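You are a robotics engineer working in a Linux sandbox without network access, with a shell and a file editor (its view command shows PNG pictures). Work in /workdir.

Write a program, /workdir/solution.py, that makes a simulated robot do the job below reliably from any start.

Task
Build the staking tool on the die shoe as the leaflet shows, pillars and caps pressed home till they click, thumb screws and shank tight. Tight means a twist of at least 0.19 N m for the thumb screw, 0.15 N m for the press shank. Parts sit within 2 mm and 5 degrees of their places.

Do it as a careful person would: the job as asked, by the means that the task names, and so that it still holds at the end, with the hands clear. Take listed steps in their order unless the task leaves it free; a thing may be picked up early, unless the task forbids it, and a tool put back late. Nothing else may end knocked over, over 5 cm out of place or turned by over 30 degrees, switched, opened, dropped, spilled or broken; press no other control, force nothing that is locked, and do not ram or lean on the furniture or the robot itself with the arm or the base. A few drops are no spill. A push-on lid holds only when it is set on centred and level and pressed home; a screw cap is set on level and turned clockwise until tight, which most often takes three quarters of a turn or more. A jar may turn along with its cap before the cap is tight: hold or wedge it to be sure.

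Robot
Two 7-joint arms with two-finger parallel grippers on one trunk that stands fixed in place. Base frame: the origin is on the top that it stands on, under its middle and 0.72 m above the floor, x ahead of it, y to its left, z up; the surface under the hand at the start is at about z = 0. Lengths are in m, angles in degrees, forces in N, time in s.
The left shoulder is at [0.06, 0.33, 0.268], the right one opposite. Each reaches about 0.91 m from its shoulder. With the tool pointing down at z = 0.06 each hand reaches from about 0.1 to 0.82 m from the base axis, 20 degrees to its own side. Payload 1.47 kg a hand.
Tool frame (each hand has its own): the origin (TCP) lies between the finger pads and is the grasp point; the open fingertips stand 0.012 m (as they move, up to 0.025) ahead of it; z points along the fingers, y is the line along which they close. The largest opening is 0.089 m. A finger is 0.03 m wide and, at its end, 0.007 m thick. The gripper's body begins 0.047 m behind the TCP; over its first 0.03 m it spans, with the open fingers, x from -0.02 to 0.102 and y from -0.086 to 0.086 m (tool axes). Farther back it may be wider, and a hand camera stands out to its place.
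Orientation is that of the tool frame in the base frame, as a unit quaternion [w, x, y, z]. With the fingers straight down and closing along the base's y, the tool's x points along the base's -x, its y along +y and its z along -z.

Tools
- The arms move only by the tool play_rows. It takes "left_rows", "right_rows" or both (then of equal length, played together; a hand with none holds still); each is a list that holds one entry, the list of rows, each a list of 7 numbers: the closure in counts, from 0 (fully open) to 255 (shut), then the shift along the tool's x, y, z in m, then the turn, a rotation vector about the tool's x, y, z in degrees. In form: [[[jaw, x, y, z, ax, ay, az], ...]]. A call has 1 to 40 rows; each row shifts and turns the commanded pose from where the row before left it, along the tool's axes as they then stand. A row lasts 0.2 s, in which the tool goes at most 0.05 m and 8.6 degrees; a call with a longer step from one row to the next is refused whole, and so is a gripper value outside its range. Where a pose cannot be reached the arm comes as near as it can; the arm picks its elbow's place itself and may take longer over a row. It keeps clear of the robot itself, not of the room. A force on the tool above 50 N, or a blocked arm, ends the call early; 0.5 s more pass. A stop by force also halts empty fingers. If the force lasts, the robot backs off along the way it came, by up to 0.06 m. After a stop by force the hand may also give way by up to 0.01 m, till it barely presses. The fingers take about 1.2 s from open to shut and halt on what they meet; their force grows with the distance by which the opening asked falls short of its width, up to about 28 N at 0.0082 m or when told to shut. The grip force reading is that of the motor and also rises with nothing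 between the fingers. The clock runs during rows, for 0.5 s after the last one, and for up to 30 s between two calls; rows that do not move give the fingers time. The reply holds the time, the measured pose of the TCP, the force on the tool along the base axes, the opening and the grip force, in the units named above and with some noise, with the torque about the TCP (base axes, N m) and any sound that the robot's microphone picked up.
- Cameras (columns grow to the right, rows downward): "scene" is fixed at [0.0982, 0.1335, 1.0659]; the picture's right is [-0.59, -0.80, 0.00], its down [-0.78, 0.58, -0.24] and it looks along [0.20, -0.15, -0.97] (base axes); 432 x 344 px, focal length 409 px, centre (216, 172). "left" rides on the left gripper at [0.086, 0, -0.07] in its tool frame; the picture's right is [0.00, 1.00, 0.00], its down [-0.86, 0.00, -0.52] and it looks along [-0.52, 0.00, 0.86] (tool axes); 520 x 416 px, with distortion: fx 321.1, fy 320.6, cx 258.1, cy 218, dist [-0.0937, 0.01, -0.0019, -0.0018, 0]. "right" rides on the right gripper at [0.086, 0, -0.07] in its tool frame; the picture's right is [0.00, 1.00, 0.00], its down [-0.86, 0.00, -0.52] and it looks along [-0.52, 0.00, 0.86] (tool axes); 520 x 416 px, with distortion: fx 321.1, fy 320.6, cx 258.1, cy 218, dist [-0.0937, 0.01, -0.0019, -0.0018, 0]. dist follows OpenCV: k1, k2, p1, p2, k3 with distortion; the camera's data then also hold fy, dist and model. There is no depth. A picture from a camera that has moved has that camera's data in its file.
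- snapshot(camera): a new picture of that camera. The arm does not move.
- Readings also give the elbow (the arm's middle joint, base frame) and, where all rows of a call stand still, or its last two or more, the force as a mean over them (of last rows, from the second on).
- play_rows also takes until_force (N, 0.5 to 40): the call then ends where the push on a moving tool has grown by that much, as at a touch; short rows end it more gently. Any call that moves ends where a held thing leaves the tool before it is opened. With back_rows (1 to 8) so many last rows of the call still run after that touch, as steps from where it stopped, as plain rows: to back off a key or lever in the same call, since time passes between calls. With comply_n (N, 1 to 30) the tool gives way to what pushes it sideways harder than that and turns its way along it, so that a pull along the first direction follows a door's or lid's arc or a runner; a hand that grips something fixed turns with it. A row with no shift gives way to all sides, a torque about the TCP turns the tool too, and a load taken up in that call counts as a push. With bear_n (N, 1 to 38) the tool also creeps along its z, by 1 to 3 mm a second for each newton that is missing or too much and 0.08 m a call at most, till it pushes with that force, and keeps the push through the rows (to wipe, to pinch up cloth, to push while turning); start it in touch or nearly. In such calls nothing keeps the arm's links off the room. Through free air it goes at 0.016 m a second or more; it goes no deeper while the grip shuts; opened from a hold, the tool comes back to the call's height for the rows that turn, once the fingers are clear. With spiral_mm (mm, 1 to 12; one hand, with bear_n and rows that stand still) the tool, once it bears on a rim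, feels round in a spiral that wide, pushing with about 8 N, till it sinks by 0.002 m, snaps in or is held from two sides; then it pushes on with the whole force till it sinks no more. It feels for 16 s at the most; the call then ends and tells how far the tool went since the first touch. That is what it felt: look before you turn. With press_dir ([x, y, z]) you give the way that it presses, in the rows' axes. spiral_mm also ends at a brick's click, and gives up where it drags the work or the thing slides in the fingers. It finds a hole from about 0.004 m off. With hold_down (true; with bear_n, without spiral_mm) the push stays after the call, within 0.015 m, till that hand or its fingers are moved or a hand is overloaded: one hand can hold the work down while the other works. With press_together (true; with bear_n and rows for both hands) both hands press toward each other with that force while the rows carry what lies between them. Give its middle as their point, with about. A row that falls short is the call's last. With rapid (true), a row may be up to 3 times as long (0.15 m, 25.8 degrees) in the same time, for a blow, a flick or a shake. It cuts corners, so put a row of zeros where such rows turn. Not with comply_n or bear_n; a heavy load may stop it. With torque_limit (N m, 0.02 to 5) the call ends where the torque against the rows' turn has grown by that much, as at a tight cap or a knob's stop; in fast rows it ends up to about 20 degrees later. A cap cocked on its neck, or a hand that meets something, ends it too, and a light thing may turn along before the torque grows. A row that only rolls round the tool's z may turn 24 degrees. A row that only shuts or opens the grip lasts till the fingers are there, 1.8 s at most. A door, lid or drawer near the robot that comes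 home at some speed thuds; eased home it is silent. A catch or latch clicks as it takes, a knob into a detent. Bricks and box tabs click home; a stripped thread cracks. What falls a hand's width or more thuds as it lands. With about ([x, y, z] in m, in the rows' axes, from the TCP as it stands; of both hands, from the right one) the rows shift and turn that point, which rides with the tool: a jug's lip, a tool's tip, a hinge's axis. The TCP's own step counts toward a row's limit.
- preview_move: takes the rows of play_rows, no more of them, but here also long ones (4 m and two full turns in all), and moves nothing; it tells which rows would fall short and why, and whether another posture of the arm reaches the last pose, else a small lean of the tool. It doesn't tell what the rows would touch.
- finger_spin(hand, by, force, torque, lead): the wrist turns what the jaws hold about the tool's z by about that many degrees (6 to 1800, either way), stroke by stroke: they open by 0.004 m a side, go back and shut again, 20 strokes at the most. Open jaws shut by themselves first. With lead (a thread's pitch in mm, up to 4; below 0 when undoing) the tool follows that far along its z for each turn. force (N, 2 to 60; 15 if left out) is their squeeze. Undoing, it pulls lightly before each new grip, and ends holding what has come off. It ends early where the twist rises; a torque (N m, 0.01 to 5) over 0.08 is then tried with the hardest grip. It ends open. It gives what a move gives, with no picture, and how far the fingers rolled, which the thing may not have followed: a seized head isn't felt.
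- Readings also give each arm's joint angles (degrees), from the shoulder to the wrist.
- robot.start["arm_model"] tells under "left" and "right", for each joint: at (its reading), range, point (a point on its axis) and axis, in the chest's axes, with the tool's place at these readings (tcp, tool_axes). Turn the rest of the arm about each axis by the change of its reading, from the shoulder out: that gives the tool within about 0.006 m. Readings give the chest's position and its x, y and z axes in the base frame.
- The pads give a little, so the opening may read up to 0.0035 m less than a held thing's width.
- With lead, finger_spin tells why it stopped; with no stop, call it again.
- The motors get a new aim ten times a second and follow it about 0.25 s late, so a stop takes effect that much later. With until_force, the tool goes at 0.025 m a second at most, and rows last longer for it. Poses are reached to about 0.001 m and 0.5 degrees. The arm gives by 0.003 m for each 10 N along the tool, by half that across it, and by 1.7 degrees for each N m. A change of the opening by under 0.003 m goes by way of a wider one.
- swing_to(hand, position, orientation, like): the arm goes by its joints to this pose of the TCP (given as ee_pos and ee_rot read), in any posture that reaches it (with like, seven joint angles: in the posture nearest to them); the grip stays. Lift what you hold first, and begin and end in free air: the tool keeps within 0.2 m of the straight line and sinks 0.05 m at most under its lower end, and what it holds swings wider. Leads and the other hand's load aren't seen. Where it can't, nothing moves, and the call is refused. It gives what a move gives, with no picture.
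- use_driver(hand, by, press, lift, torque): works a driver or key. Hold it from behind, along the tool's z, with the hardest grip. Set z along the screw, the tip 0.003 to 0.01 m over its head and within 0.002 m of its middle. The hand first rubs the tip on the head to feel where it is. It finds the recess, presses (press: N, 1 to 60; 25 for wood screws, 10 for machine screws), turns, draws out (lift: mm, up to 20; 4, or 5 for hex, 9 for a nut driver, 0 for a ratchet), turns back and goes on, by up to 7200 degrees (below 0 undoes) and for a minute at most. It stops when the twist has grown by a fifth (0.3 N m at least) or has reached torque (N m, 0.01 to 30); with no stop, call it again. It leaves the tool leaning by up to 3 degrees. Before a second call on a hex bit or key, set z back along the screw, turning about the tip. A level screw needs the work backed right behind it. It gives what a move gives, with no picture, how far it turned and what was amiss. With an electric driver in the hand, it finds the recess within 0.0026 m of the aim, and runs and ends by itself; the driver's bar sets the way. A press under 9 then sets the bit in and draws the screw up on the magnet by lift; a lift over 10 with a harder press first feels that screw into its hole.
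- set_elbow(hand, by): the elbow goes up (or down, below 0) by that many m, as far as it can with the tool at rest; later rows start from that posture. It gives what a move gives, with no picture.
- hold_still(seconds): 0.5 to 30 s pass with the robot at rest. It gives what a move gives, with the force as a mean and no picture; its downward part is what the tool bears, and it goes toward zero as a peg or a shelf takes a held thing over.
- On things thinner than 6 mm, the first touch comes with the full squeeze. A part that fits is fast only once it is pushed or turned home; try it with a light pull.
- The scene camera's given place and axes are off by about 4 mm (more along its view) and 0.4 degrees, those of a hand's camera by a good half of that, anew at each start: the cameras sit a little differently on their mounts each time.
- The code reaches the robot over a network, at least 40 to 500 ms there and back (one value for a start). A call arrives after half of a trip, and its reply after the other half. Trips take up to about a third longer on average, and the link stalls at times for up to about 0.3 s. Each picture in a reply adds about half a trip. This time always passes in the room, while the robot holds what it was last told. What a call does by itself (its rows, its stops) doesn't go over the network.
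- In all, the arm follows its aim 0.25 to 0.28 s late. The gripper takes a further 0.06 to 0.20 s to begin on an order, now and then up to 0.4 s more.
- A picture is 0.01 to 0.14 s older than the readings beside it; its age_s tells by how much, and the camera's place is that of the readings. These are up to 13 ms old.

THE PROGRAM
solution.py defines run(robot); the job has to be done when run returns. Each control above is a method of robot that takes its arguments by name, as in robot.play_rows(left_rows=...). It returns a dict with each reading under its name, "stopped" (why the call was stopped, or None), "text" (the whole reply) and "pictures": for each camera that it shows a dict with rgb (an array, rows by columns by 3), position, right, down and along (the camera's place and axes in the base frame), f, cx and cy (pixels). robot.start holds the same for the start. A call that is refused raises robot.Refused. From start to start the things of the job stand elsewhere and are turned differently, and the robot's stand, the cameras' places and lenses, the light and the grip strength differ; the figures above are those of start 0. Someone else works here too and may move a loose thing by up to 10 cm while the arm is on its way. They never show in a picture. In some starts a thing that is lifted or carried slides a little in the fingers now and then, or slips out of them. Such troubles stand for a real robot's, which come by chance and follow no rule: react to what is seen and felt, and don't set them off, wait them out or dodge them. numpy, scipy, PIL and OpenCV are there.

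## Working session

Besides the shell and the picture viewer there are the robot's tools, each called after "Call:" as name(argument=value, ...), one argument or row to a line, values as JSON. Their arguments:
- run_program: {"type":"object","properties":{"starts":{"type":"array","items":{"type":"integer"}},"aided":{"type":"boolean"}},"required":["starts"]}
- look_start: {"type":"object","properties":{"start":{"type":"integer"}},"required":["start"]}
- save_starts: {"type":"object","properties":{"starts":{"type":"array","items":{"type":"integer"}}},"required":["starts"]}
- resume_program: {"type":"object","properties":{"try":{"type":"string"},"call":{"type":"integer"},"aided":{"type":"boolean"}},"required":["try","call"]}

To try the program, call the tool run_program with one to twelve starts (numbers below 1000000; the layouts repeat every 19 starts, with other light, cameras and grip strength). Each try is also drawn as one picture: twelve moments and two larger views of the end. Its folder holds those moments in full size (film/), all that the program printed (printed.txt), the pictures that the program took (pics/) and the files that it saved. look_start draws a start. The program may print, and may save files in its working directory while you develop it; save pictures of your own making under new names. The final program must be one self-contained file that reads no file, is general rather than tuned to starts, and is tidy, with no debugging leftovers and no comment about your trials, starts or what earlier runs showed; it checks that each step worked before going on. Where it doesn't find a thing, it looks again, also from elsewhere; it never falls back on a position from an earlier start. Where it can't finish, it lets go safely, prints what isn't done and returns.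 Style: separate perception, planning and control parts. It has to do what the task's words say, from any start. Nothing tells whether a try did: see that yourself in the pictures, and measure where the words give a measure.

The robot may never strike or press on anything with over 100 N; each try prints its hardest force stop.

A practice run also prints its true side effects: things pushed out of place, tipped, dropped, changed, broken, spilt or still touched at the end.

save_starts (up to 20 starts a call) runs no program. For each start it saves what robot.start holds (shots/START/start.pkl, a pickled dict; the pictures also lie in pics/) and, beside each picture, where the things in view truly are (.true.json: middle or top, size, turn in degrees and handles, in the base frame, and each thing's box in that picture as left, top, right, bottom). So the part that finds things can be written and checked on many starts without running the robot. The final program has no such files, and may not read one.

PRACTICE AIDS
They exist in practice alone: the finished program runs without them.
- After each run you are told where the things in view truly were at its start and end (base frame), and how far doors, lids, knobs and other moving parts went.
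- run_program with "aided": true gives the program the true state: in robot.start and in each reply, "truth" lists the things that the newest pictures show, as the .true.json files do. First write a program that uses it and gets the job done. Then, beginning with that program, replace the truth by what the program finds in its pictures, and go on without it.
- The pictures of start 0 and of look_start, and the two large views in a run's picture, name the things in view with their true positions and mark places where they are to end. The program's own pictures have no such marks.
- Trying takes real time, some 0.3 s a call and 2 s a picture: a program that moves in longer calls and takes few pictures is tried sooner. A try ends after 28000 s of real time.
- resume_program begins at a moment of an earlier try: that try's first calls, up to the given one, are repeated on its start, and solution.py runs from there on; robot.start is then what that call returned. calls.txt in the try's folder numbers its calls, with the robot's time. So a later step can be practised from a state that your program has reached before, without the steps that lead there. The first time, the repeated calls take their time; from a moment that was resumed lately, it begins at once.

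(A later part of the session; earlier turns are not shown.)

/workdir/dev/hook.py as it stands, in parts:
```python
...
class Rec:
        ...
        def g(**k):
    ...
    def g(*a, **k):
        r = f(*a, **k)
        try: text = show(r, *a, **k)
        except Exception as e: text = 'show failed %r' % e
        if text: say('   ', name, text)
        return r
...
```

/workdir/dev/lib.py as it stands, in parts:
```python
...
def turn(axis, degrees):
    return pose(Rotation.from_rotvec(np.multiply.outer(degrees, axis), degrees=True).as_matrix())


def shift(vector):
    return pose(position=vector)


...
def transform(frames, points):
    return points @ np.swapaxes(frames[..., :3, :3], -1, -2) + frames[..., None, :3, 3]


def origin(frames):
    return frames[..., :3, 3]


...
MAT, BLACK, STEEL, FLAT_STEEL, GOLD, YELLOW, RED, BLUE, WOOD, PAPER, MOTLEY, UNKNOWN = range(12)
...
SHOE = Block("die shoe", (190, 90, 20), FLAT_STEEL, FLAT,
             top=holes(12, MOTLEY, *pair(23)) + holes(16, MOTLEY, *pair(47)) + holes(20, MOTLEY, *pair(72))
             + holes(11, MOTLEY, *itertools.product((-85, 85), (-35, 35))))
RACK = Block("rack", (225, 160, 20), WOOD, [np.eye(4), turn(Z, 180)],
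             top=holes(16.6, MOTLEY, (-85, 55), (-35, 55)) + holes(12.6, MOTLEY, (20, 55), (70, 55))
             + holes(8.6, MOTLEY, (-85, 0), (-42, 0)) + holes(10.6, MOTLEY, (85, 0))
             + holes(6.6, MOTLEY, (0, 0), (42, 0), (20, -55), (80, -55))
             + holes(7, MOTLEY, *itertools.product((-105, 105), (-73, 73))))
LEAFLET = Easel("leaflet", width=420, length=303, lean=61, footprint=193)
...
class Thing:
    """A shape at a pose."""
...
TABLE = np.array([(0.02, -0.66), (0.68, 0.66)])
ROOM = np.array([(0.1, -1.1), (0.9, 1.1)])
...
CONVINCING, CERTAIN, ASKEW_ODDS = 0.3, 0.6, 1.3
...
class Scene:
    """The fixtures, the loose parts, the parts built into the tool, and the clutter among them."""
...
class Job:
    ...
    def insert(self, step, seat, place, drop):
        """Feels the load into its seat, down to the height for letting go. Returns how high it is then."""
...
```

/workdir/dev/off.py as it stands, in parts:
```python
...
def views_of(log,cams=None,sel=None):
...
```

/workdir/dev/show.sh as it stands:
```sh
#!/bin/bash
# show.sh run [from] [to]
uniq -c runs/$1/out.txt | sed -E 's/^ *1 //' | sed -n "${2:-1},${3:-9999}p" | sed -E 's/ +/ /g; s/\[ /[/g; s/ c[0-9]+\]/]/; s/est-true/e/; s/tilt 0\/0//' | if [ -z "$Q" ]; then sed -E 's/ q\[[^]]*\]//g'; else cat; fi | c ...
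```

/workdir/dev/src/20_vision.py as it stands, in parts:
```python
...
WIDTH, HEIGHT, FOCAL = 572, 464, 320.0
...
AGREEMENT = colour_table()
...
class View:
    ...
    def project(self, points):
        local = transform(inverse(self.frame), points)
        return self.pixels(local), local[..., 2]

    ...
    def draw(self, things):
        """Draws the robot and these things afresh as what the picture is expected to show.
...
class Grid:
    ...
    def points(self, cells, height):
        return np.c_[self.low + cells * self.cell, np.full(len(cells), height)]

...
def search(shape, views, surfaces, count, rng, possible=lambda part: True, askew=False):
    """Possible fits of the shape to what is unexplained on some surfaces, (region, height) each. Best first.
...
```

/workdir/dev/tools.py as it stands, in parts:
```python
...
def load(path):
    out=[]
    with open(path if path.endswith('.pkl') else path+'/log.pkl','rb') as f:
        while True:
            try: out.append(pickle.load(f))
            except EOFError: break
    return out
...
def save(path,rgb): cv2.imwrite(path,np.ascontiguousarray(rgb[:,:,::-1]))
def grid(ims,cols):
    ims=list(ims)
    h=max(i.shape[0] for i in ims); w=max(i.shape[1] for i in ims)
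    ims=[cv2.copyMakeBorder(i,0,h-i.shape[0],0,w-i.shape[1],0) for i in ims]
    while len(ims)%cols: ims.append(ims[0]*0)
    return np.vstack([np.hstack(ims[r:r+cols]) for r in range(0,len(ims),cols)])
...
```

```bash
cd /workdir && for s in 137 161; do echo == $s; W=150 dev/show.sh 034_start$s 6 | grep -v "track\|push\|settle\|pick op\|TRUE \[\]" | cut -c1-150 | head -70; done; echo == 114; W=130 dev/show.sh 034_start114 | grep -n "spin\|really\|Done\|Trouble\|press \|heard" | tail -50 | cut -c1-130
```

```text
== 137
[148 262s] take_stock 18 views: 
[194 324s] take_stock 18 views: 
[243 392s] take_stock 18 views: 
Traceback (most recent call last):
 File "solution.py", line 2474, in experiment
 try: _lean(job, shape, endwise); _right(job, shape)
 ~~~~~^^^^^^^^^^^^^^^^^^^^^
 File "solution.py", line 2444, in _lean
 _put(job, shape, berths)
 ~~~~^^^^^^^^^^^^^^^^^^^^
 File "solution.py", line 2399, in _put
 part = job.locate(shape)
 File "solution.py", line 1997, in locate
 raise Unfinished(f"no {shape.name} is to be found")
<run_path>.Unfinished: no guide pillar is to be found
[290 462s] take_stock 18 views: 
[336 526s] take_stock 18 views: 
[381 589s] take_stock 18 views: 
Traceback (most recent call last):
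 File "solution.py", line 2474, in experiment
 try: _lean(job, shape, endwise); _right(job, shape)
 ~~~~~^^^^^^^^^^^^^^^^^^^^^
 File "solution.py", line 2444, in _lean
 _put(job, shape, berths)
 ~~~~^^^^^^^^^^^^^^^^^^^^
 File "solution.py", line 2399, in _put
 part = job.locate(shape)
 File "solution.py", line 1997, in locate
 raise Unfinished(f"no {shape.name} is to be found")
<run_path>.Unfinished: no stop post is to be found
[394 618s] relocate shank[352 150 13] t90 moved 0.3 e [-0.4 -0.6 0.5] tilt 90/90
[394 618s] transfer cost 2.3 grip c1.5 tip[-7. 10.] drop0.0 | r c0.5 lean5 op38 | r c0.1 lean0 op38
[411 645s] FORGOTTEN press shank
[428 671s] take_stock 3 views: 
[477 742s] take_stock 18 views: 
[523 811s] take_stock 18 views: 
[573 883s] take_stock 18 views: 
Traceback (most recent call last):
 File "solution.py", line 2474, in experiment
 try: _lean(job, shape, endwise); _right(job, shape)
 ~~~~~~^^^^^^^^^^^^
 File "solution.py", line 2451, in _right
 part = job.locate(shape); _truth(job, shape)
 File "solution.py", line 1997, in locate
 raise Unfinished(f"no {shape.name} is to be found")
<run_path>.Unfinished: no press shank is to be found
[581 904s] relocate screw[136 191 20] t0 moved 0.2 e [-0.2 -0.2 -0.5] 
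[581 904s] transfer cost 5.5 grip c3.7 tip[-0.2 8.3] drop3.0 | r c0.1 lean30 op37 | r c1.4 lean60 op37
Trouble with the thumb screw: it is no longer between the fingers
[594 925s] relocate screw[208 308 20] t0 moved 0.4 e [0.5 -0.1 -0.5] 
[594 925s] transfer cost 7.4 grip c4.7 tip[-0.2 12.4] drop3.0 | r c1.1 lean30 op37 | r c1.5 lean60 op37
[614 956s] FORGOTTEN thumb screw
[632 985s] take_stock 3 views: screw[443 346 9] t72
[632 985s] TRUE [([0.34, 0.121, 0.009], 72, -27.0), ([0.094, 0.126, 0.009], 72, -57.0)]
[639 994s] relocate screw[443 346 9] t72 moved None e [102.8 225.3 -0.3] tilt 72/72
[647 1005s] take_stock 3 views: screw[345 122 9] t72
[651 1015s] relocate screw[345 122 9] t72 moved None e [5.4 0.6 -0.3] tilt 72/72
[666 1042s] take_stock 3 views: 
[716 1117s] take_stock 18 views: screw[94 125 9] t72
[730 1148s] relocate screw[94 126 9] t72 moved 0.6 e [-0. -0.2 -0.3] tilt 72/72
[730 1148s] TRUE [([0.34, 0.121, 0.009], 72, -27.0), ([0.094, 0.126, 0.009], 72, -57.0)]
[730 1148s] transfer cost 16.3 grip c3.4 tip[2.7 8.4] drop5.0 | r c12.1 lean31 op31 | r c0.8 lean45 op37
[730 1148s] transfer cost 5.0 grip c2.6 tip[0.1 -16.5] drop0.0 | r c0.6 lean6 op37 | r c1.7 lean3 op37
[764 1212s] relocate screw[341 -220 9] t72 moved 0.7 e [-0.3 -0.7 0.7] tilt 72/73
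[764 1212s] TRUE [([0.34, 0.121, 0.009], 72, -27.0), ([0.341, -0.219, 0.008], 73, -93.0)]
[764 1212s] transfer cost 3.8 grip c2.7 tip[-0.8 4.9] drop0.0 | l c0.7 lean27 op37 | l c0.4 lean45 op37
[764 1212s] transfer cost 2.1 grip c1.4 tip[-5.7 10.6] drop-0.0 | l c0.3 lean12 op37 | l c0.4 lean12 op37
[798 1268s] relocate screw[400 -300 20] t0 moved 0.5 e [-0.6 -0.2 -0.5] 
[798 1268s] TRUE [([0.34, 0.121, 0.009], 72, -27.0), ([0.401, -0.3, 0.02], 0, -19.0)]
[798 1268s] FLAT
== 161
[91 164s] take_stock 24 views: plate[243 -486 8] t0 plate[442 -338 3] t1 spring[173 -315 24] t0 spring[317 -394 24] t0 block[188 -113 8] t0 screw[238 
[96 182s] relocate spring[173 -314 24] t0 moved 0.3 e [0.2 0.6 0. ] 
[96 182s] transfer cost 5.4 grip c3.8 tip[-6. 10.8] drop-0.0 | l c1.1 lean75 op39 | l c0.5 lean15 op39
[116 217s] FORGOTTEN die spring
[133 244s] take_stock 3 views: spring[317 -394 24] t0 spring[318 -159 25] t53
[133 244s] TRUE [([0.318, -0.16, 0.024], 127, 23.0), ([0.317, -0.394, 0.024], 0, 56.0)]
[145 267s] relocate spring[318 -160 25] t127 moved 0.9 e [-0.3 -0.1 0.6] tilt 127/127
[145 267s] TRUE [([0.318, -0.16, 0.024], 127, 23.0), ([0.317, -0.394, 0.024], 0, 56.0)]
[145 267s] transfer cost 2.7 grip c1.7 tip[-0.7 13.3] drop0.0 | l c0.3 lean23 op39 | l c0.7 lean30 op39
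[145 267s] transfer cost 2.1 grip c1.2 tip[-6.3 1.7] drop-0.0 | l c0.6 lean22 op39 | l c0.3 lean15 op39
[168 304s] relocate spring[319 -280 24] t0 moved 0.9 e [0.1 -0.4 0. ] tilt 0/180
[168 304s] TRUE [([0.319, -0.28, 0.024], 180, 171.0), ([0.317, -0.394, 0.024], 0, 56.0)]
[168 304s] FLAT
[173 312s] relocate punch[401 64 4] t86 moved 0.4 e [0.5 0.5 0.1] tilt 86/86
[173 312s] transfer cost 3.6 grip c2.9 tip[-2.1 20. ] drop0.0 | l c0.3 lean6 op24 | l c0.4 lean0 op24
[191 342s] FORGOTTEN staking punch
[208 368s] take_stock 3 views: punch[469 13 4] t86
[208 368s] TRUE [([0.468, 0.013, 0.004], 86, 172.0), ([0.374, 0.001, 0.015], 50, -59.0)]
[215 380s] relocate punch[468 13 4] t86 moved 0.7 e [0.1 -0.2 0.1] tilt 86/86
[215 380s] TRUE [([0.468, 0.013, 0.004], 86, 172.0), ([0.374, 0.001, 0.015], 50, -59.0)]
[215 380s] FLAT
[219 385s] relocate pin[279 117 15] t0 moved 0.2 e [0.1 0.3 0. ] 
[219 385s] transfer cost 8.3 grip c5.4 tip[-7.5 1. ] drop3.0 | r c0.3 lean30 op22 | r c2.4 lean60 op22
[237 415s] FORGOTTEN dowel pin
[246 428s] take_stock 3 views: pin[455 229 15] t0 pin[380 -16 4] t90
[246 428s] TRUE [([0.455, 0.229, 0.015], 0, 12.0), ([0.379, -0.017, 0.004], 90, -78.0)]
[250 435s] relocate pin[379 -17 4] t90 moved 0.5 e [0.3 0.5 0. ] tilt 90/90
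[250 435s] TRUE [([0.455, 0.229, 0.015], 0, 12.0), ([0.379, -0.017, 0.004], 90, -78.0)]
[250 435s] FLAT
[262 456s] relocate pillar[423 235 50] t0 moved 4.3 e [0.4 -0.1 0.3] 
[262 456s] transfer cost 5.2 grip c3.9 tip[-1.3 -4.3] drop3.0 | l c0.4 lean45 op29 | l c0.9 lean45 op29
[280 486s] FORGOTTEN guide pillar
[299 516s] take_stock 3 views: pillar[423 285 50] t0
[299 516s] TRUE [([0.423, 0.285, 0.05], 0, -90.0), ([0.318, -0.168, 0.021], 72, -132.0)]
[311 537s] relocate pillar[423 285 50] t0 moved 0.4 e [0.1 0.2 0.3] 
[311 537s] TRUE [([0.423, 0.285, 0.05], 0, -90.0), ([0.318, -0.168, 0.021], 72, -132.0)]
[311 537s] transfer cost 0.5 grip c0.2 tip[0. 28.9] drop0.0 | l c0.1 lean0 op29 | l c0.2 lean0 op29
[311 537s] transfer cost 4.4 grip c3.6 tip[3.6 -6.4] drop8.9 | l c0.1 lean45 op29 | l c0.7 lean45 op29
[333 570s] relocate pillar[240 -219 46] t0 moved 1.1 e [-0.3 0. 0. ] 
[333 570s] TRUE [([0.24, -0.219, 0.046], 0, -160.0), ([0.318, -0.168, 0.021], 72, -132.0)]
[333 570s] FLAT
[333 570s] finished 8
[333 570s] end; rss MB 457
== 114
85:[304 480s] heard snap
89:Done: fit the guide pillar
100:[339 533s] press force 10 ok True height -1.1
101:Done: fit the die spring
106:Trouble with the die spring: it is no longer between the fingers
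119:Done: fit the die spring
130:Done: fit the punch plate
141:[462 737s] press force 10 ok True height -1.6
142:Done: fit the staking punch
153:[516 842s] press force 10 ok True height -0.5
154:Done: fit the staking punch
165:[560 914s] press force 10 ok True height -1.0
168:Done: fit the backing plate
181:Done: fit the thumb screw
200:Done: fit the thumb screw
201:[659 1119s] spin 1800 None 1040.0 z 129.1 w 0.0359
202:[660 1168s] spin 1800 the twist at the wrist rose to the torque asked for 452.0 z 125.9 w 0.0362
203:[667 1176s] press force 5 ok True height 0.6
204:[667 1176s] really True
205:[672 1248s] spin -1800 None -880.0 z 129.4 w 0.037
206:[673 1306s] spin -1800 it has come off its thread and is still held -720.0 z 136.2 w 0.0235
219:[710 1356s] press force 10 ok True height -0.2
220:[715 1422s] spin 1800 None 1060.0 z 128.9 w 0.0355
221:[716 1468s] spin 1800 the twist at the wrist rose to the torque asked for 435.0 z 126.3 w 0.0355
222:[724 1478s] press force 5 ok True height 0.1
223:Done: fasten the thumb screw
224:[729 1545s] spin 1800 None 1060.0 z 129.1 w 0.0357
225:[730 1599s] spin 1800 the twist at the wrist rose to the torque asked for 432.0 z 128.1 w 0.0357
226:[738 1609s] press force 5 ok True height 0.5
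227:Done: fasten the thumb screw
239:[765 1664s] spin 240 None 240.0 z 160.7 w 0.037
241:Done: fit the press shank
242:[774 1735s] spin 1800 None 1000.0 z 160.2 w 0.0374
243:[775 1769s] spin 1800 the twist at the wrist rose to the torque asked for 184.0 z 158.8 w 0.0371
244:[783 1778s] press force 5 ok True height -0.9
245:[783 1778s] really True
246:[788 1849s] spin -1800 None -870.0 z 161.2 w 0.037
247:[789 1930s] spin -1800 the twist at the wrist rose to the torque asked for -761.0 z 163.8 w 0.0363
248:[795 1950s] spin -1800 the twist at the wrist rose to the torque asked for -27.0 z 157.4 w 0.0376
260:[824 2001s] spin 240 None 240.0 z 161.2 w 0.0373
262:[833 2072s] spin 1800 None 1000.0 z 160.4 w 0.0377
263:[834 2106s] spin 1800 the twist at the wrist rose to the torque asked for 184.0 z 159.2 w 0.0372
264:[842 2116s] press force 5 ok True height 0.2
265:Done: fasten the press shank
276:[879 2167s] heard snap
277:[880 2168s] press force 38 ok True height -17.3
278:Done: fit the pillar cap
295:[931 2242s] heard snap
296:[932 2243s] press force 38 ok True height -1.8
297:Done: fit the pillar cap
```

```bash
cd /workdir && W=900 dev/show.sh 034_start137 1 6; W=900 dev/show.sh 034_start161 1 5;  W=900 dev/show.sh 034_start80 1 5
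```

```text
[26 40s] find_fixtures leaflet[554 115 133] t61 y-90.3 shoe[265 100 10] t0 y89.9
[96 145s] take_stock 24 views: plate[196 -309 8] t0 plate[365 -88 6] t0
[97 161s] settle leaflet m0.15 q0.20 d[1.8 2.6 0. ] r0.3 
[97 161s] calibrate leaflet[556 118 133] t61 shoe[268 100 10] t0[array([-1.7, -0.2, 7. , -0.1, 0.1, -0.1, 0.2, -0. , -0.5]), array([1. , 0.2, -2.5, 0.1, 0.3, -0.1, -0.2, 0. , 0.5])]
[99 195s] take_stock 24 views: plate[197 -308 8] t0 plate[365 -86 6] t0 spring[232 -64 24] t0 spring[430 111 24] t0 block[121 76 8] t0 screw[136 191 20] t0 screw[208 308 20] t0 cap[246 -162 8] t0 cap[288 -314 8] t0 shank[352 151 13] t90 punch[358 190 4] t86 punch[441 294 4] t86 pin[172 233 15] t0
[148 262s] take_stock 18 views: 
[26 39s] find_fixtures leaflet[595 25 133] t61 y-89.0 leaflet[607 727 133] t61 y-89.9 rack[371 199 10] t0 y-89.9 shoe[321 -50 10] t0 y89.9
[88 130s] take_stock 24 views: plate[244 -485 8] t0 plate[443 -338 3] t1
[88 130s] settle leaflet m0.54 q0.36 d[0.9 -0.2 0. ] r0.1 
[88 130s] settle leaflet m0.21 q0.39 d[0.7 1.5 0. ] r0.3 
[88 130s] calibrate leaflet[596 24 133] t61 leaflet[607 729 133] t61 rack[368 201 10] t0 shoe[318 -50 10] t0[array([1. , 1.8, -3.5, -0.1, -0.1, 0.1, 0.1, 0.2, -0.3]), array([-1.3, 0.9, -2.5, 0.1, 0.3, 0. , -0.1, -0.2, -0.2])]
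[26 42s] find_fixtures leaflet[556 115 133] t61 y-90.0 leaflet[595 845 133] t61 y-105.9 rack[319 350 10] t0 y-90.3 shoe[269 100 10] t0 y89.8
[96 153s] take_stock 24 views: plate[198 -309 8] t0 plate[366 -87 6] t0
[96 153s] settle leaflet m0.78 q0.40 d[1. 2.9 0. ] r0.3 e [-22.2 -1.6 -0. ] tilt 61/0
[96 153s] settle leaflet m-0.07 q-0.06 d[0.3 -0. 0. ] r0.0 e [15.8 726.3 -0. ] tilt 61/0
[96 153s] calibrate leaflet[557 117 133] t61 leaflet[595 845 133] t61 rack[319 350 10] t0 shoe[268 99 10] t0[array([0.7, -1.1, 0.2, -0.1, 0.1, -0.2, 0.1, 0. , -0.1]), array([-0.1, -0.1, -1.4, 0. , 0.2, -0.1, -0.1, -0. , 0.1])]
```

```bash
cd /workdir && export OMP_NUM_THREADS=1 OPENBLAS_NUM_THREADS=1 && cat > tmp/k4.py <<'EOF'
import sys; sys.path.insert(0,'dev')
from off import *
import pickle
log=[]
with open('runs/034_start137/log.pkl','rb') as f:
    while len(log)<104: log.append(pickle.load(f))
pickle.dump(log,open('tmp/explore137.pkl','wb'))
views,cams=views_of(log[:27])
sc=Scene(lambda:0)
for rep in range(3):
    sc.fixtures=[]
    for shape, region in ((LEAFLET, ROOM), (LEAFLET, ROOM), (RACK, TABLE), (SHOE, TABLE)):
        sc.draw(views); fits=search(shape,views,[(region,0)],1,sc.rng)
        print(shape.name,['m%.2f q%.2f %s'%(f.merit,f.quality,(origin(f.frame)*1000).round()) for f in fits])
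        if fits and fits[0].quality>CONVINCING: sc.fixtures.append(Thing(shape,fits[0].frame))
for v in views:
    P=transform(shift([0.319,0.35,0.01])@turn(Z,-90),RACK.skin.points[RACK.skin.normals[:,2]>0.9]); uv,d=v.project(P)
    ok=(uv>5).all(1)&(uv<[WIDTH-5,HEIGHT-5]).all(1)
    if ok.sum()>5:
        c=v.image[uv[ok,1].astype(int),uv[ok,0].astype(int)]; raw=np.median(c,axis=0); b=np.minimum(raw*v.gains,255*v.gains.min())
        print(v.side,ok.sum(),raw,v.gains,(b[0]+6)/(b[1]+6),(b[2]+6)/(b[1]+6),(b[1]+6)/106)
save('tmp/x.png',grid([cv2.resize(v.image,None,fx=0.8,fy=0.8) for v in views],3))
EOF
python tmp/k4.py
```

```text
leaflet ['m0.35 q0.30 [554. 115. 133.]', 'm0.08 q0.22 [557. 878. 133.]', 'm-0.03 q-0.02 [ 293. 1019.  133.]']
leaflet ['m0.08 q0.21 [557. 878. 133.]', 'm0.00 q0.11 [872. -29. 133.]', 'm-0.06 q-0.08 [812. 148. 133.]']
rack ['m0.19 q0.26 [ 575. -589.   10.]', 'm0.17 q0.25 [ 575. -595.   10.]', 'm-0.20 q0.03 [ 381. -594.   10.]']
die shoe ['m2.28 q0.63 [265. 101.  10.]', 'm-0.37 q0.05 [327. 419.  10.]', 'm-0.56 q0.02 [354. 373.  10.]']
leaflet ['m0.35 q0.30 [554. 115. 133.]', 'm0.08 q0.22 [557. 878. 133.]', 'm-0.02 q-0.02 [ 302. 1021.  133.]']
leaflet ['m0.08 q0.21 [557. 878. 133.]', 'm-0.01 q0.06 [856. -19. 133.]', 'm-0.03 q-0.03 [ 301. 1021.  133.]']
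rack ['m0.20 q0.27 [ 575. -595.   10.]', 'm0.17 q0.25 [ 575. -595.   10.]', 'm-0.19 q0.04 [ 383. -594.   10.]']
die shoe ['m2.28 q0.63 [265. 101.  10.]', 'm-0.23 q0.09 [308. 419.  10.]', 'm-0.43 q0.05 [354. 369.  10.]']
leaflet ['m0.35 q0.30 [554. 115. 133.]', 'm0.08 q0.21 [557. 878. 133.]', 'm-0.03 q-0.08 [ 310. 1017.  133.]']
leaflet ['m0.08 q0.21 [557. 878. 133.]', 'm-0.02 q0.05 [856. -29. 133.]', 'm-0.02 q-0.04 [ 309. 1027.  133.]']
rack ['m0.19 q0.26 [ 575. -589.   10.]', 'm0.10 q0.20 [ 581. -589.   10.]', 'm-0.10 q0.09 [ 412. -592.   10.]']
die shoe ['m2.28 q0.63 [265. 101.  10.]', 'm-0.09 q0.12 [304. 419.  10.]', 'm-0.39 q0.06 [354. 369.  10.]']
left 62 [150.5 162.5 136. ] [0.39 0.41 0.42] 0.8824845280208615 0.8615534983657523 0.6848901768900314
left 62 [254.5 254.  254. ] [0.39 0.42 0.42] 0.9981510506895437 1.0 0.9921384127634876
left 62 [255. 255. 254.] [0.39 0.41 0.42] 0.9999999937189644 1.0 0.9847719444418853
right 26 [224.  214.5 163. ] [1.   0.97 0.99] 1.07350010493352 0.7792794058951876 2.0212492861275404
```

View /workdir/tmp/x.png

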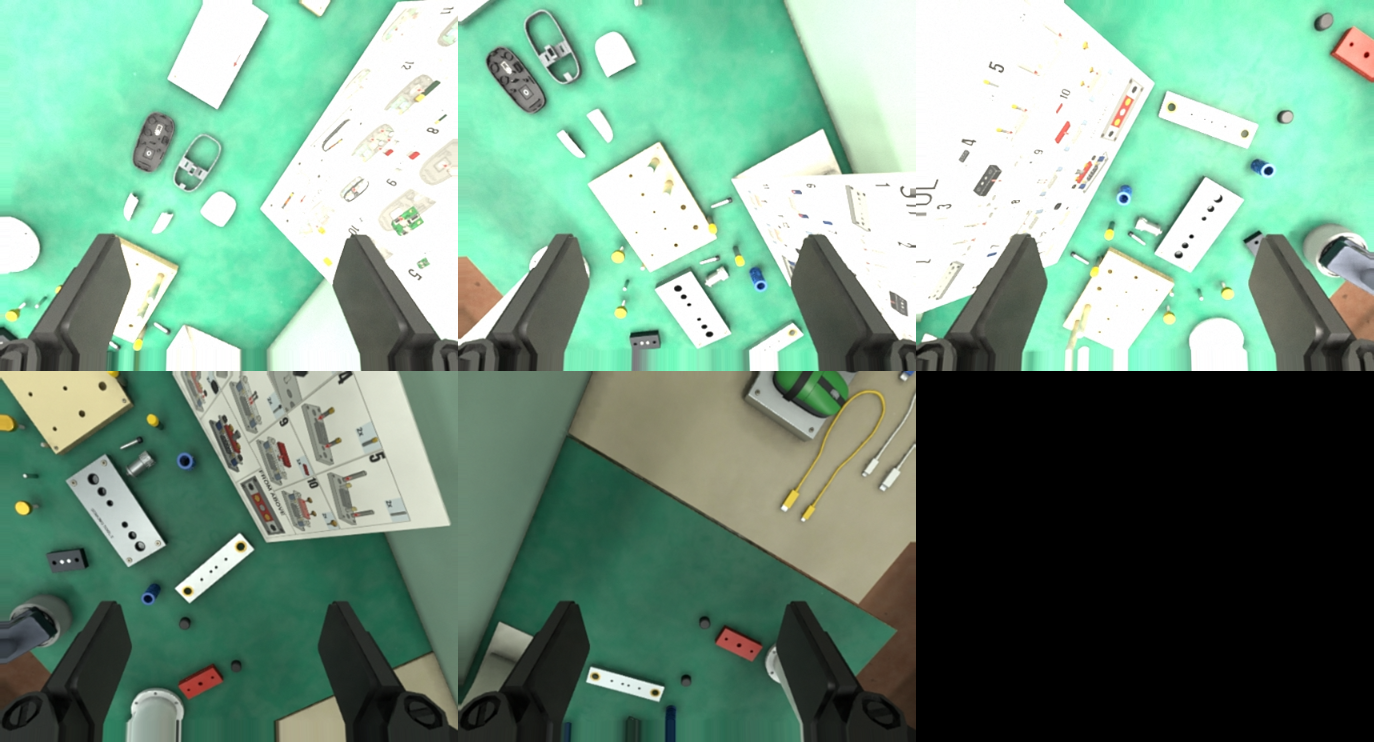

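Call:
save_starts(
  starts=[137,5000,5001,5002,5003,5004,5005,5006,5007,5008,5009,5010,5011,5012,5013,5014,5015,5016,5017,5018],
)

```text
shots/137: start.pkl, pics/000_scene.true.json, pics/000_right.true.json, pics/000_left.true.json
shots/5000: start.pkl, pics/000_scene.true.json, pics/000_right.true.json, pics/000_left.true.json
shots/5001: start.pkl, pics/000_scene.true.json, pics/000_right.true.json, pics/000_left.true.json
shots/5002: start.pkl, pics/000_scene.true.json, pics/000_right.true.json, pics/000_left.true.json
shots/5003: start.pkl, pics/000_scene.true.json, pics/000_right.true.json, pics/000_left.true.json
shots/5004: start.pkl, pics/000_scene.true.json, pics/000_right.true.json, pics/000_left.true.json
shots/5005: start.pkl, pics/000_scene.true.json, pics/000_right.true.json, pics/000_left.true.json
shots/5006: start.pkl, pics/000_scene.true.json, pics/000_right.true.json, pics/000_left.true.json
shots/5007: start.pkl, pics/000_scene.true.json, pics/000_right.true.json, pics/000_left.true.json
shots/5008: start.pkl, pics/000_scene.true.json, pics/000_right.true.json, pics/000_left.true.json
shots/5009: start.pkl, pics/000_scene.true.json, pics/000_right.true.json, pics/000_left.true.json
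shots/5010: start.pkl, pics/000_scene.true.json, pics/000_right.true.json, pics/000_left.true.json
shots/5011: start.pkl, pics/000_scene.true.json, pics/000_right.true.json, pics/000_left.true.json
shots/5012: start.pkl, pics/000_scene.true.json, pics/000_right.true.json, pics/000_left.true.json
shots/5013: start.pkl, pics/000_scene.true.json, pics/000_right.true.json, pics/000_left.true.json
shots/5014: start.pkl, pics/000_scene.true.json, pics/000_right.true.json, pics/000_left.true.json
shots/5015: start.pkl, pics/000_scene.true.json, pics/000_right.true.json, pics/000_left.true.json
shots/5016: start.pkl, pics/000_scene.true.json, pics/000_right.true.json, pics/000_left.true.json
shots/5017: start.pkl, pics/000_scene.true.json, pics/000_right.true.json, pics/000_left.true.json
shots/5018: start.pkl, pics/000_scene.true.json, pics/000_right.true.json, pics/000_left.true.json
```

```bash
cd /workdir && export OMP_NUM_THREADS=1 OPENBLAS_NUM_THREADS=1 && cat > tmp/k5.py <<'EOF'
import sys; sys.path.insert(0,'dev')
from off import *
import glob,os
rows=[]
for s in sorted(int(os.path.basename(d)) for d in glob.glob('shots/*') if os.path.basename(d).isdigit()):
    st=pickle.load(open(f'shots/{s}/start.pkl','rb')); out=[]
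    for c in ('left','right','scene'):
        rgb=st['pictures'][c]['rgb']; px=rgb[::4,::4].reshape(-1,3).astype(float); r,g,b=px.T
        m=(g>15)&(r<0.72*g)&(b<0.98*g)&(b>0.55*g)
        out.append('%s %3d mat%3.0f%% mean%3.0f med%3.0f'%(c[0],np.median(g[m]) if m.sum()>20 else 0,100*m.mean(),px.mean(),np.median(px.mean(1))))
    print(s,s%19,' | '.join(out))
    if s in (137,): save('tmp/x.png',grid([st['pictures'][c]['rgb'] for c in ('left','right','scene')],3))
EOF
python tmp/k5.py; python - <<'EOF'
import pickle,numpy as np
log=pickle.load(open('/workdir/tmp/explore137.pkl','rb'))
for i,(n,k,r) in enumerate(log):
    for c,p in r.get('pictures',{}).items():
        px=p['rgb'][::4,::4].reshape(-1,3).astype(float); R,g,b=px.T; m=(g>15)&(R<0.72*g)&(b<0.98*g)&(b>0.55*g)
        print(i,c[0],int(np.median(g[m])) if m.any() else 0,'%.2f'%m.mean(),end='; ')
EOF
```

```text
0 0 l  87 mat 40% mean 97 med 74 | r  75 mat 51% mean 76 med 58 | s  73 mat 41% mean 99 med 64
1 1 l 104 mat 42% mean111 med 88 | r  87 mat 34% mean106 med 83 | s  77 mat 28% mean 96 med 87
2 2 l  84 mat 44% mean 91 med 69 | r  74 mat 49% mean 75 med 57 | s  71 mat 39% mean 94 med 83
3 3 l  87 mat 41% mean 91 med 75 | r  74 mat 30% mean 95 med 90 | s  81 mat 38% mean115 med 84
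4 4 l  85 mat 44% mean 90 med 68 | r  64 mat 29% mean 86 med 81 | s  73 mat 41% mean 99 med 65
5 5 l  91 mat 39% mean105 med 81 | r 112 mat 43% mean128 med 92 | s  64 mat 30% mean 95 med 71
6 6 l  86 mat 38% mean102 med 73 | r  80 mat 48% mean 82 med 62 | s  87 mat 35% mean112 med 72
7 7 l  75 mat 41% mean 86 med 61 | r  82 mat 45% mean 89 med 64 | s  83 mat 26% mean 95 med 80
8 8 l  87 mat 43% mean 98 med 73 | r 103 mat 52% mean 94 med 83 | s  66 mat 29% mean 94 med 62
9 9 l  67 mat 34% mean 88 med 73 | r  92 mat 54% mean 86 med 72 | s  71 mat 45% mean 94 med 60
10 10 l  99 mat 41% mean114 med 84 | r 101 mat 41% mean121 med 82 | s  56 mat 42% mean 84 med 53
11 11 l  62 mat 37% mean 76 med 55 | r  68 mat 50% mean 69 med 54 | s  72 mat 43% mean 95 med 64
12 12 l 113 mat 42% mean118 med 96 | r 122 mat 47% mean121 med 96 | s  84 mat 34% mean109 med 70
13 13 l  81 mat 35% mean 97 med 71 | r 122 mat 56% mean114 med 96 | s  79 mat 31% mean108 med 72
14 14 l  78 mat 44% mean 82 med 63 | r 103 mat 41% mean109 med 86 | s  72 mat 28% mean104 med 84
15 15 l  83 mat 35% mean103 med 82 | r  96 mat 42% mean110 med 78 | s  86 mat 30% mean103 med 99
16 16 l  79 mat 42% mean 85 med 66 | r  77 mat 47% mean 88 med 63 | s  84 mat 38% mean 97 med 77
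17 17 l  86 mat 45% mean 88 med 70 | r  86 mat 41% mean 99 med 71 | s  70 mat 36% mean106 med 76
18 18 l  86 mat 40% mean 97 med 75 | r  94 mat 42% mean105 med 78 | s  82 mat 47% mean 98 med 69
137 4 l 217 mat 39% mean193 med184 | r  90 mat 40% mean101 med 73 | s  70 mat 36% mean 95 med 61
5000 3 l  80 mat 40% mean 87 med 69 | r  62 mat 28% mean 77 med 75 | s  64 mat 26% mean 72 med 64
5001 4 l  96 mat 37% mean115 med 88 | r  88 mat 40% mean106 med 71 | s  69 mat 28% mean101 med 83
5002 5 l  90 mat 42% mean 99 med 78 | r  76 mat 43% mean 88 med 66 | s  90 mat 39% mean114 med 78
5003 6 l  85 mat 36% mean101 med 79 | r  84 mat 47% mean 86 med 66 | s  85 mat 31% mean103 med 71
5004 7 l  78 mat 44% mean 88 med 63 | r  70 mat 40% mean 83 med 57 | s  80 mat 40% mean109 med 72
5005 8 l  80 mat 42% mean 89 med 66 | r  87 mat 51% mean 79 med 71 | s  85 mat 35% mean 97 med 75
5006 9 l  88 mat 38% mean105 med 75 | r  94 mat 56% mean 88 med 72 | s  71 mat 36% mean 92 med 59
5007 10 l  81 mat 37% mean 99 med 77 | r 104 mat 44% mean110 med 82 | s  83 mat 46% mean105 med 73
5008 11 l  73 mat 37% mean 88 med 64 | r  99 mat 49% mean103 med 81 | s  98 mat 31% mean117 med 98
5009 12 l  86 mat 43% mean 96 med 73 | r  77 mat 46% mean 82 med 61 | s  72 mat 32% mean106 med 71
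5010 13 l  87 mat 33% mean112 med 93 | r 109 mat 60% mean 99 med 84 | s  75 mat 32% mean104 med103
5011 14 l  79 mat 36% mean 93 med 70 | r  84 mat 47% mean 87 med 66 | s  77 mat 32% mean 91 med 84
5012 15 l  88 mat 35% mean105 med 87 | r  98 mat 49% mean100 med 76 | s  86 mat 36% mean107 med101
5013 16 l  75 mat 42% mean 87 med 62 | r  82 mat 47% mean 89 med 65 | s  76 mat 14% mean 94 med 73
5014 17 l  98 mat 49% mean 96 med 78 | r  70 mat 36% mean 86 med 73 | s  66 mat 33% mean107 med 77
5015 18 l  96 mat 39% mean104 med 83 | r  84 mat 42% mean 94 med 71 | s  74 mat 35% mean101 med 69
5016 0 l 108 mat 42% mean116 med 91 | r 106 mat 46% mean115 med 85 | s  83 mat 50% mean103 med 69
5017 1 l  79 mat 40% mean 87 med 67 | r  77 mat 41% mean 89 med 63 | s  73 mat 28% mean 86 med 76
5018 2 l  76 mat 36% mean 97 med 76 | r  94 mat 53% mean 87 med 72 | s  74 mat 49% mean 90 med 62
0 s 70 0.36; 0 r 90 0.40; 0 l 217 0.39; 7 l 244 0.54; 9 l 231 0.54; 13 l 253 0.43; 22 r 103 0.46; 26 r 101 0.38; 28 r 87 0.32; 30 r 99 0.29; 32 r 91 0.21; 36 r 87 0.56; 38 r 90 0.77; 40 r 102 0.55; 43 r 106 0.69; 45 r 92 0.67; 49 r 92 0.58; 53 r 78 0.61; 55 r 85 0.64; 57 r 96 0.59; 68 l 225 0.61; 70 l 241 0.51; 72 l 230 0.37; 77 l 219 0.41; 79 l 206 0.58; 81 l 232 0.48; 84 l 228 0.72; 86 l 227 0.71; 88 l 226 0.52; 92 l 227 0.61; 94 l 223 0.58; 96 l 226 0.58; 103 l 232 0.62; 
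```

Call:
save_starts(
  starts=[5019,5020,5021,5022,5023,5024,5025,5026,5027,5028,5029,5030,5031,5032,5033,5034,5035,5036,5037,5038],
)

```text
shots/5019: start.pkl, pics/000_scene.true.json, pics/000_right.true.json, pics/000_left.true.json
shots/5020: start.pkl, pics/000_scene.true.json, pics/000_right.true.json, pics/000_left.true.json
shots/5021: start.pkl, pics/000_scene.true.json, pics/000_right.true.json, pics/000_left.true.json
shots/5022: start.pkl, pics/000_scene.true.json, pics/000_right.true.json, pics/000_left.true.json
shots/5023: start.pkl, pics/000_scene.true.json, pics/000_right.true.json, pics/000_left.true.json
shots/5024: start.pkl, pics/000_scene.true.json, pics/000_right.true.json, pics/000_left.true.json
shots/5025: start.pkl, pics/000_scene.true.json, pics/000_right.true.json, pics/000_left.true.json
shots/5026: start.pkl, pics/000_scene.true.json, pics/000_right.true.json, pics/000_left.true.json
shots/5027: start.pkl, pics/000_scene.true.json, pics/000_right.true.json, pics/000_left.true.json
shots/5028: start.pkl, pics/000_scene.true.json, pics/000_right.true.json, pics/000_left.true.json
shots/5029: start.pkl, pics/000_scene.true.json, pics/000_right.true.json, pics/000_left.true.json
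shots/5030: start.pkl, pics/000_scene.true.json, pics/000_right.true.json, pics/000_left.true.json
shots/5031: start.pkl, pics/000_scene.true.json, pics/000_right.true.json, pics/000_left.true.json
shots/5032: start.pkl, pics/000_scene.true.json, pics/000_right.true.json, pics/000_left.true.json
shots/5033: start.pkl, pics/000_scene.true.json, pics/000_right.true.json, pics/000_left.true.json
shots/5034: start.pkl, pics/000_scene.true.json, pics/000_right.true.json, pics/000_left.true.json
shots/5035: start.pkl, pics/000_scene.true.json, pics/000_right.true.json, pics/000_left.true.json
shots/5036: start.pkl, pics/000_scene.true.json, pics/000_right.true.json, pics/000_left.true.json
shots/5037: start.pkl, pics/000_scene.true.json, pics/000_right.true.json, pics/000_left.true.json
shots/5038: start.pkl, pics/000_scene.true.json, pics/000_right.true.json, pics/000_left.true.json
```

Call:
save_starts(
  starts=[5039,5040,5041,5042,5043,5044,5045,5046,5047,5048,5049,5050,5051,5052,5053,5054,5055,5056,5057,5058],
)

```text
shots/5039: start.pkl, pics/000_scene.true.json, pics/000_right.true.json, pics/000_left.true.json
shots/5040: start.pkl, pics/000_scene.true.json, pics/000_right.true.json, pics/000_left.true.json
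shots/5041: start.pkl, pics/000_scene.true.json, pics/000_right.true.json, pics/000_left.true.json
shots/5042: start.pkl, pics/000_scene.true.json, pics/000_right.true.json, pics/000_left.true.json
shots/5043: start.pkl, pics/000_scene.true.json, pics/000_right.true.json, pics/000_left.true.json
shots/5044: start.pkl, pics/000_scene.true.json, pics/000_right.true.json, pics/000_left.true.json
shots/5045: start.pkl, pics/000_scene.true.json, pics/000_right.true.json, pics/000_left.true.json
shots/5046: start.pkl, pics/000_scene.true.json, pics/000_right.true.json, pics/000_left.true.json
shots/5047: start.pkl, pics/000_scene.true.json, pics/000_right.true.json, pics/000_left.true.json
shots/5048: start.pkl, pics/000_scene.true.json, pics/000_right.true.json, pics/000_left.true.json
shots/5049: start.pkl, pics/000_scene.true.json, pics/000_right.true.json, pics/000_left.true.json
shots/5050: start.pkl, pics/000_scene.true.json, pics/000_right.true.json, pics/000_left.true.json
shots/5051: start.pkl, pics/000_scene.true.json, pics/000_right.true.json, pics/000_left.true.json
shots/5052: start.pkl, pics/000_scene.true.json, pics/000_right.true.json, pics/000_left.true.json
shots/5053: start.pkl, pics/000_scene.true.json, pics/000_right.true.json, pics/000_left.true.json
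shots/5054: start.pkl, pics/000_scene.true.json, pics/000_right.true.json, pics/000_left.true.json
shots/5055: start.pkl, pics/000_scene.true.json, pics/000_right.true.json, pics/000_left.true.json
shots/5056: start.pkl, pics/000_scene.true.json, pics/000_right.true.json, pics/000_left.true.json
shots/5057: start.pkl, pics/000_scene.true.json, pics/000_right.true.json, pics/000_left.true.json
shots/5058: start.pkl, pics/000_scene.true.json, pics/000_right.true.json, pics/000_left.true.json
```

Call:
save_starts(
  starts=[5059,5060,5061,5062,5063,5064,5065,5066,5067,5068,5069,5070,5071,5072,5073,5074,5075,5076,5077,5078],
)

```text
shots/5059: start.pkl, pics/000_scene.true.json, pics/000_right.true.json, pics/000_left.true.json
shots/5060: start.pkl, pics/000_scene.true.json, pics/000_right.true.json, pics/000_left.true.json
shots/5061: start.pkl, pics/000_scene.true.json, pics/000_right.true.json, pics/000_left.true.json
shots/5062: start.pkl, pics/000_scene.true.json, pics/000_right.true.json, pics/000_left.true.json
shots/5063: start.pkl, pics/000_scene.true.json, pics/000_right.true.json, pics/000_left.true.json
shots/5064: start.pkl, pics/000_scene.true.json, pics/000_right.true.json, pics/000_left.true.json
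shots/5065: start.pkl, pics/000_scene.true.json, pics/000_right.true.json, pics/000_left.true.json
shots/5066: start.pkl, pics/000_scene.true.json, pics/000_right.true.json, pics/000_left.true.json
shots/5067: start.pkl, pics/000_scene.true.json, pics/000_right.true.json, pics/000_left.true.json
shots/5068: start.pkl, pics/000_scene.true.json, pics/000_right.true.json, pics/000_left.true.json
shots/5069: start.pkl, pics/000_scene.true.json, pics/000_right.true.json, pics/000_left.true.json
shots/5070: start.pkl, pics/000_scene.true.json, pics/000_right.true.json, pics/000_left.true.json
shots/5071: start.pkl, pics/000_scene.true.json, pics/000_right.true.json, pics/000_left.true.json
shots/5072: start.pkl, pics/000_scene.true.json, pics/000_right.true.json, pics/000_left.true.json
shots/5073: start.pkl, pics/000_scene.true.json, pics/000_right.true.json, pics/000_left.true.json
shots/5074: start.pkl, pics/000_scene.true.json, pics/000_right.true.json, pics/000_left.true.json
shots/5075: start.pkl, pics/000_scene.true.json, pics/000_right.true.json, pics/000_left.true.json
shots/5076: start.pkl, pics/000_scene.true.json, pics/000_right.true.json, pics/000_left.true.json
shots/5077: start.pkl, pics/000_scene.true.json, pics/000_right.true.json, pics/000_left.true.json
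shots/5078: start.pkl, pics/000_scene.true.json, pics/000_right.true.json, pics/000_left.true.json
```

Call:
save_starts(
  starts=[5079,5080,5081,5082,5083,5084,5085,5086,5087,5088,5089,5090,5091,5092,5093,5094,5095,5096,5097,5098],
)

```text
shots/5079: start.pkl, pics/000_scene.true.json, pics/000_right.true.json, pics/000_left.true.json
shots/5080: start.pkl, pics/000_scene.true.json, pics/000_right.true.json, pics/000_left.true.json
shots/5081: start.pkl, pics/000_scene.true.json, pics/000_right.true.json, pics/000_left.true.json
shots/5082: start.pkl, pics/000_scene.true.json, pics/000_right.true.json, pics/000_left.true.json
shots/5083: start.pkl, pics/000_scene.true.json, pics/000_right.true.json, pics/000_left.true.json
shots/5084: start.pkl, pics/000_scene.true.json, pics/000_right.true.json, pics/000_left.true.json
shots/5085: start.pkl, pics/000_scene.true.json, pics/000_right.true.json, pics/000_left.true.json
shots/5086: start.pkl, pics/000_scene.true.json, pics/000_right.true.json, pics/000_left.true.json
shots/5087: start.pkl, pics/000_scene.true.json, pics/000_right.true.json, pics/000_left.true.json
shots/5088: start.pkl, pics/000_scene.true.json, pics/000_right.true.json, pics/000_left.true.json
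shots/5089: start.pkl, pics/000_scene.true.json, pics/000_right.true.json, pics/000_left.true.json
shots/5090: start.pkl, pics/000_scene.true.json, pics/000_right.true.json, pics/000_left.true.json
shots/5091: start.pkl, pics/000_scene.true.json, pics/000_right.true.json, pics/000_left.true.json
shots/5092: start.pkl, pics/000_scene.true.json, pics/000_right.true.json, pics/000_left.true.json
shots/5093: start.pkl, pics/000_scene.true.json, pics/000_right.true.json, pics/000_left.true.json
shots/5094: start.pkl, pics/000_scene.true.json, pics/000_right.true.json, pics/000_left.true.json
shots/5095: start.pkl, pics/000_scene.true.json, pics/000_right.true.json, pics/000_left.true.json
shots/5096: start.pkl, pics/000_scene.true.json, pics/000_right.true.json, pics/000_left.true.json
shots/5097: start.pkl, pics/000_scene.true.json, pics/000_right.true.json, pics/000_left.true.json
shots/5098: start.pkl, pics/000_scene.true.json, pics/000_right.true.json, pics/000_left.true.json
```

```bash
cd /workdir && export OMP_NUM_THREADS=1 OPENBLAS_NUM_THREADS=1 && cat > tmp/k5.py <<'EOF'
import sys; sys.path.insert(0,'dev')
from off import *
import glob,os
rows=[]
for s in sorted(int(os.path.basename(d)) for d in glob.glob('shots/*') if os.path.basename(d).isdigit()):
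    st=pickle.load(open(f'shots/{s}/start.pkl','rb'))
    for c in ('left','right','scene'):
        rgb=st['pictures'][c]['rgb']; px=rgb[::4,::4].reshape(-1,3).astype(float); r,g,b=px.T
        m=(g>15)&(r<0.72*g)&(b<0.98*g)&(b>0.55*g); med=np.median(px[m],axis=0)
        gr=rgb[...,1].astype(np.float32); noise=np.median(np.abs(cv2.Laplacian(gr,cv2.CV_32F))[::4,::4].ravel()[m])
        sharp=np.percentile(np.abs(cv2.Sobel(gr,cv2.CV_32F,1,0)),99.5)/np.percentile(np.abs(cv2.Sobel(cv2.GaussianBlur(gr,(0,0),2),cv2.CV_32F,1,0)),99.5)
        rows.append((s,c[0],med[1],m.mean(),med[0]/med[1],med[2]/med[1],noise/med[1]*100,sharp))
for kind in ('lr','s'):
  R=[r for r in rows if r[1] in kind]; print(kind,len(R))
  for k,n in enumerate(('G','share','r/g','b/g','noise','sharp'),2):
    o=sorted(R,key=lambda r:r[k]); f=lambda r:'%d%s:%.2f'%(r[0],r[1],r[k])
    print(n,*map(f,o[:4]),'..',f(o[len(o)//2]),'..',*map(f,o[-6:]))
EOF
python tmp/k5.py
```

```text
lr 238
G 5022l:59.00 5090r:61.00 11l:62.00 5000r:62.00 .. 6l:86.00 .. 12l:113.00 12r:122.00 13r:122.00 5043r:122.00 5041r:133.00 137l:217.00
share 5040r:0.28 5019r:0.28 5000r:0.28 4r:0.29 .. 5005l:0.42 .. 5006r:0.56 13r:0.56 5063r:0.57 5094r:0.57 5082r:0.60 5010r:0.60
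r/g 5014r:0.37 5022l:0.39 5023r:0.39 5048r:0.40 .. 5076l:0.44 .. 5098l:0.48 5085l:0.49 5085r:0.49 137l:0.49 5058r:0.49 5056l:0.49
b/g 11r:0.69 5032l:0.71 6l:0.71 5082r:0.71 .. 5029r:0.77 .. 15r:0.84 5048r:0.84 5074r:0.85 5048l:0.85 5066l:0.85 15l:0.86
noise 12r:1.64 5043r:1.64 12l:1.77 5010r:1.83 .. 5085r:2.38 .. 5090r:3.28 5022l:3.39 5010l:3.45 5035l:3.49 5061l:3.57 5017r:3.90
sharp 5062r:1.76 5075r:1.76 5023l:1.78 5087l:1.78 .. 5005r:2.30 .. 5084r:2.89 5072r:2.90 5036r:2.91 5084l:2.93 5019r:2.94 5004r:3.00
s 119
G 10s:56.00 5095s:60.00 5023s:63.00 5081s:63.00 .. 5011s:77.00 .. 5002s:90.00 5048s:94.00 5041s:96.00 5092s:97.00 5008s:98.00 5044s:99.00
share 5013s:0.14 5045s:0.21 5082s:0.22 5083s:0.23 .. 5035s:0.36 .. 5048s:0.48 5088s:0.49 5018s:0.49 5016s:0.50 5091s:0.50 5075s:0.51
r/g 5093s:0.39 5023s:0.40 5074s:0.40 5011s:0.40 .. 5015s:0.45 .. 5044s:0.48 5009s:0.49 5098s:0.49 5007s:0.49 5082s:0.50 5045s:0.53
b/g 5032s:0.69 5082s:0.70 5033s:0.72 5085s:0.72 .. 18s:0.78 .. 8s:0.83 16s:0.83 5002s:0.83 5065s:0.84 5066s:0.85 5054s:0.88
noise 5097s:2.27 5007s:2.41 5027s:2.47 5038s:2.53 .. 13s:3.80 .. 5014s:4.55 5057s:4.55 5s:4.69 5023s:4.76 5081s:4.76 5095s:5.00
sharp 5070s:2.28 5047s:2.34 5001s:2.41 5082s:2.42 .. 1s:2.98 .. 12s:3.52 5091s:3.58 5083s:3.65 2s:3.66 5061s:3.72 5050s:3.78
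```

```bash
cd /workdir && export OMP_NUM_THREADS=1 OPENBLAS_NUM_THREADS=1 && cat > tmp/k6.py <<'EOF'
import sys; sys.path.insert(0,'dev')
from off import *
log=pickle.load(open('tmp/explore137.pkl','rb'))
views,cams=views_of(log)
PAL=np.array([(0,120,60),(20,20,20),(170,170,200),(170,170,200),(200,150,0),(255,255,0),(220,0,0),(0,0,255),(220,180,120),(255,255,255)])
ims=[]
for v in [v for v in views if v.side=='left' and v.i in (9,70,81,84)]:
    A=AGREEMENT[:MOTLEY].take(v.codes,axis=1); lab=PAL[A.argmax(0)]*A.max(0)[...,None]+np.array([255,0,255])*(1-A.max(0))[...,None]
    ims+= [v.image,lab.astype(np.uint8)]
save('tmp/x.png',grid([cv2.resize(i,None,fx=0.75,fy=0.75,interpolation=cv2.INTER_AREA) for i in ims],4))
EOF
python tmp/k6.py
```

```text
(no output)
```

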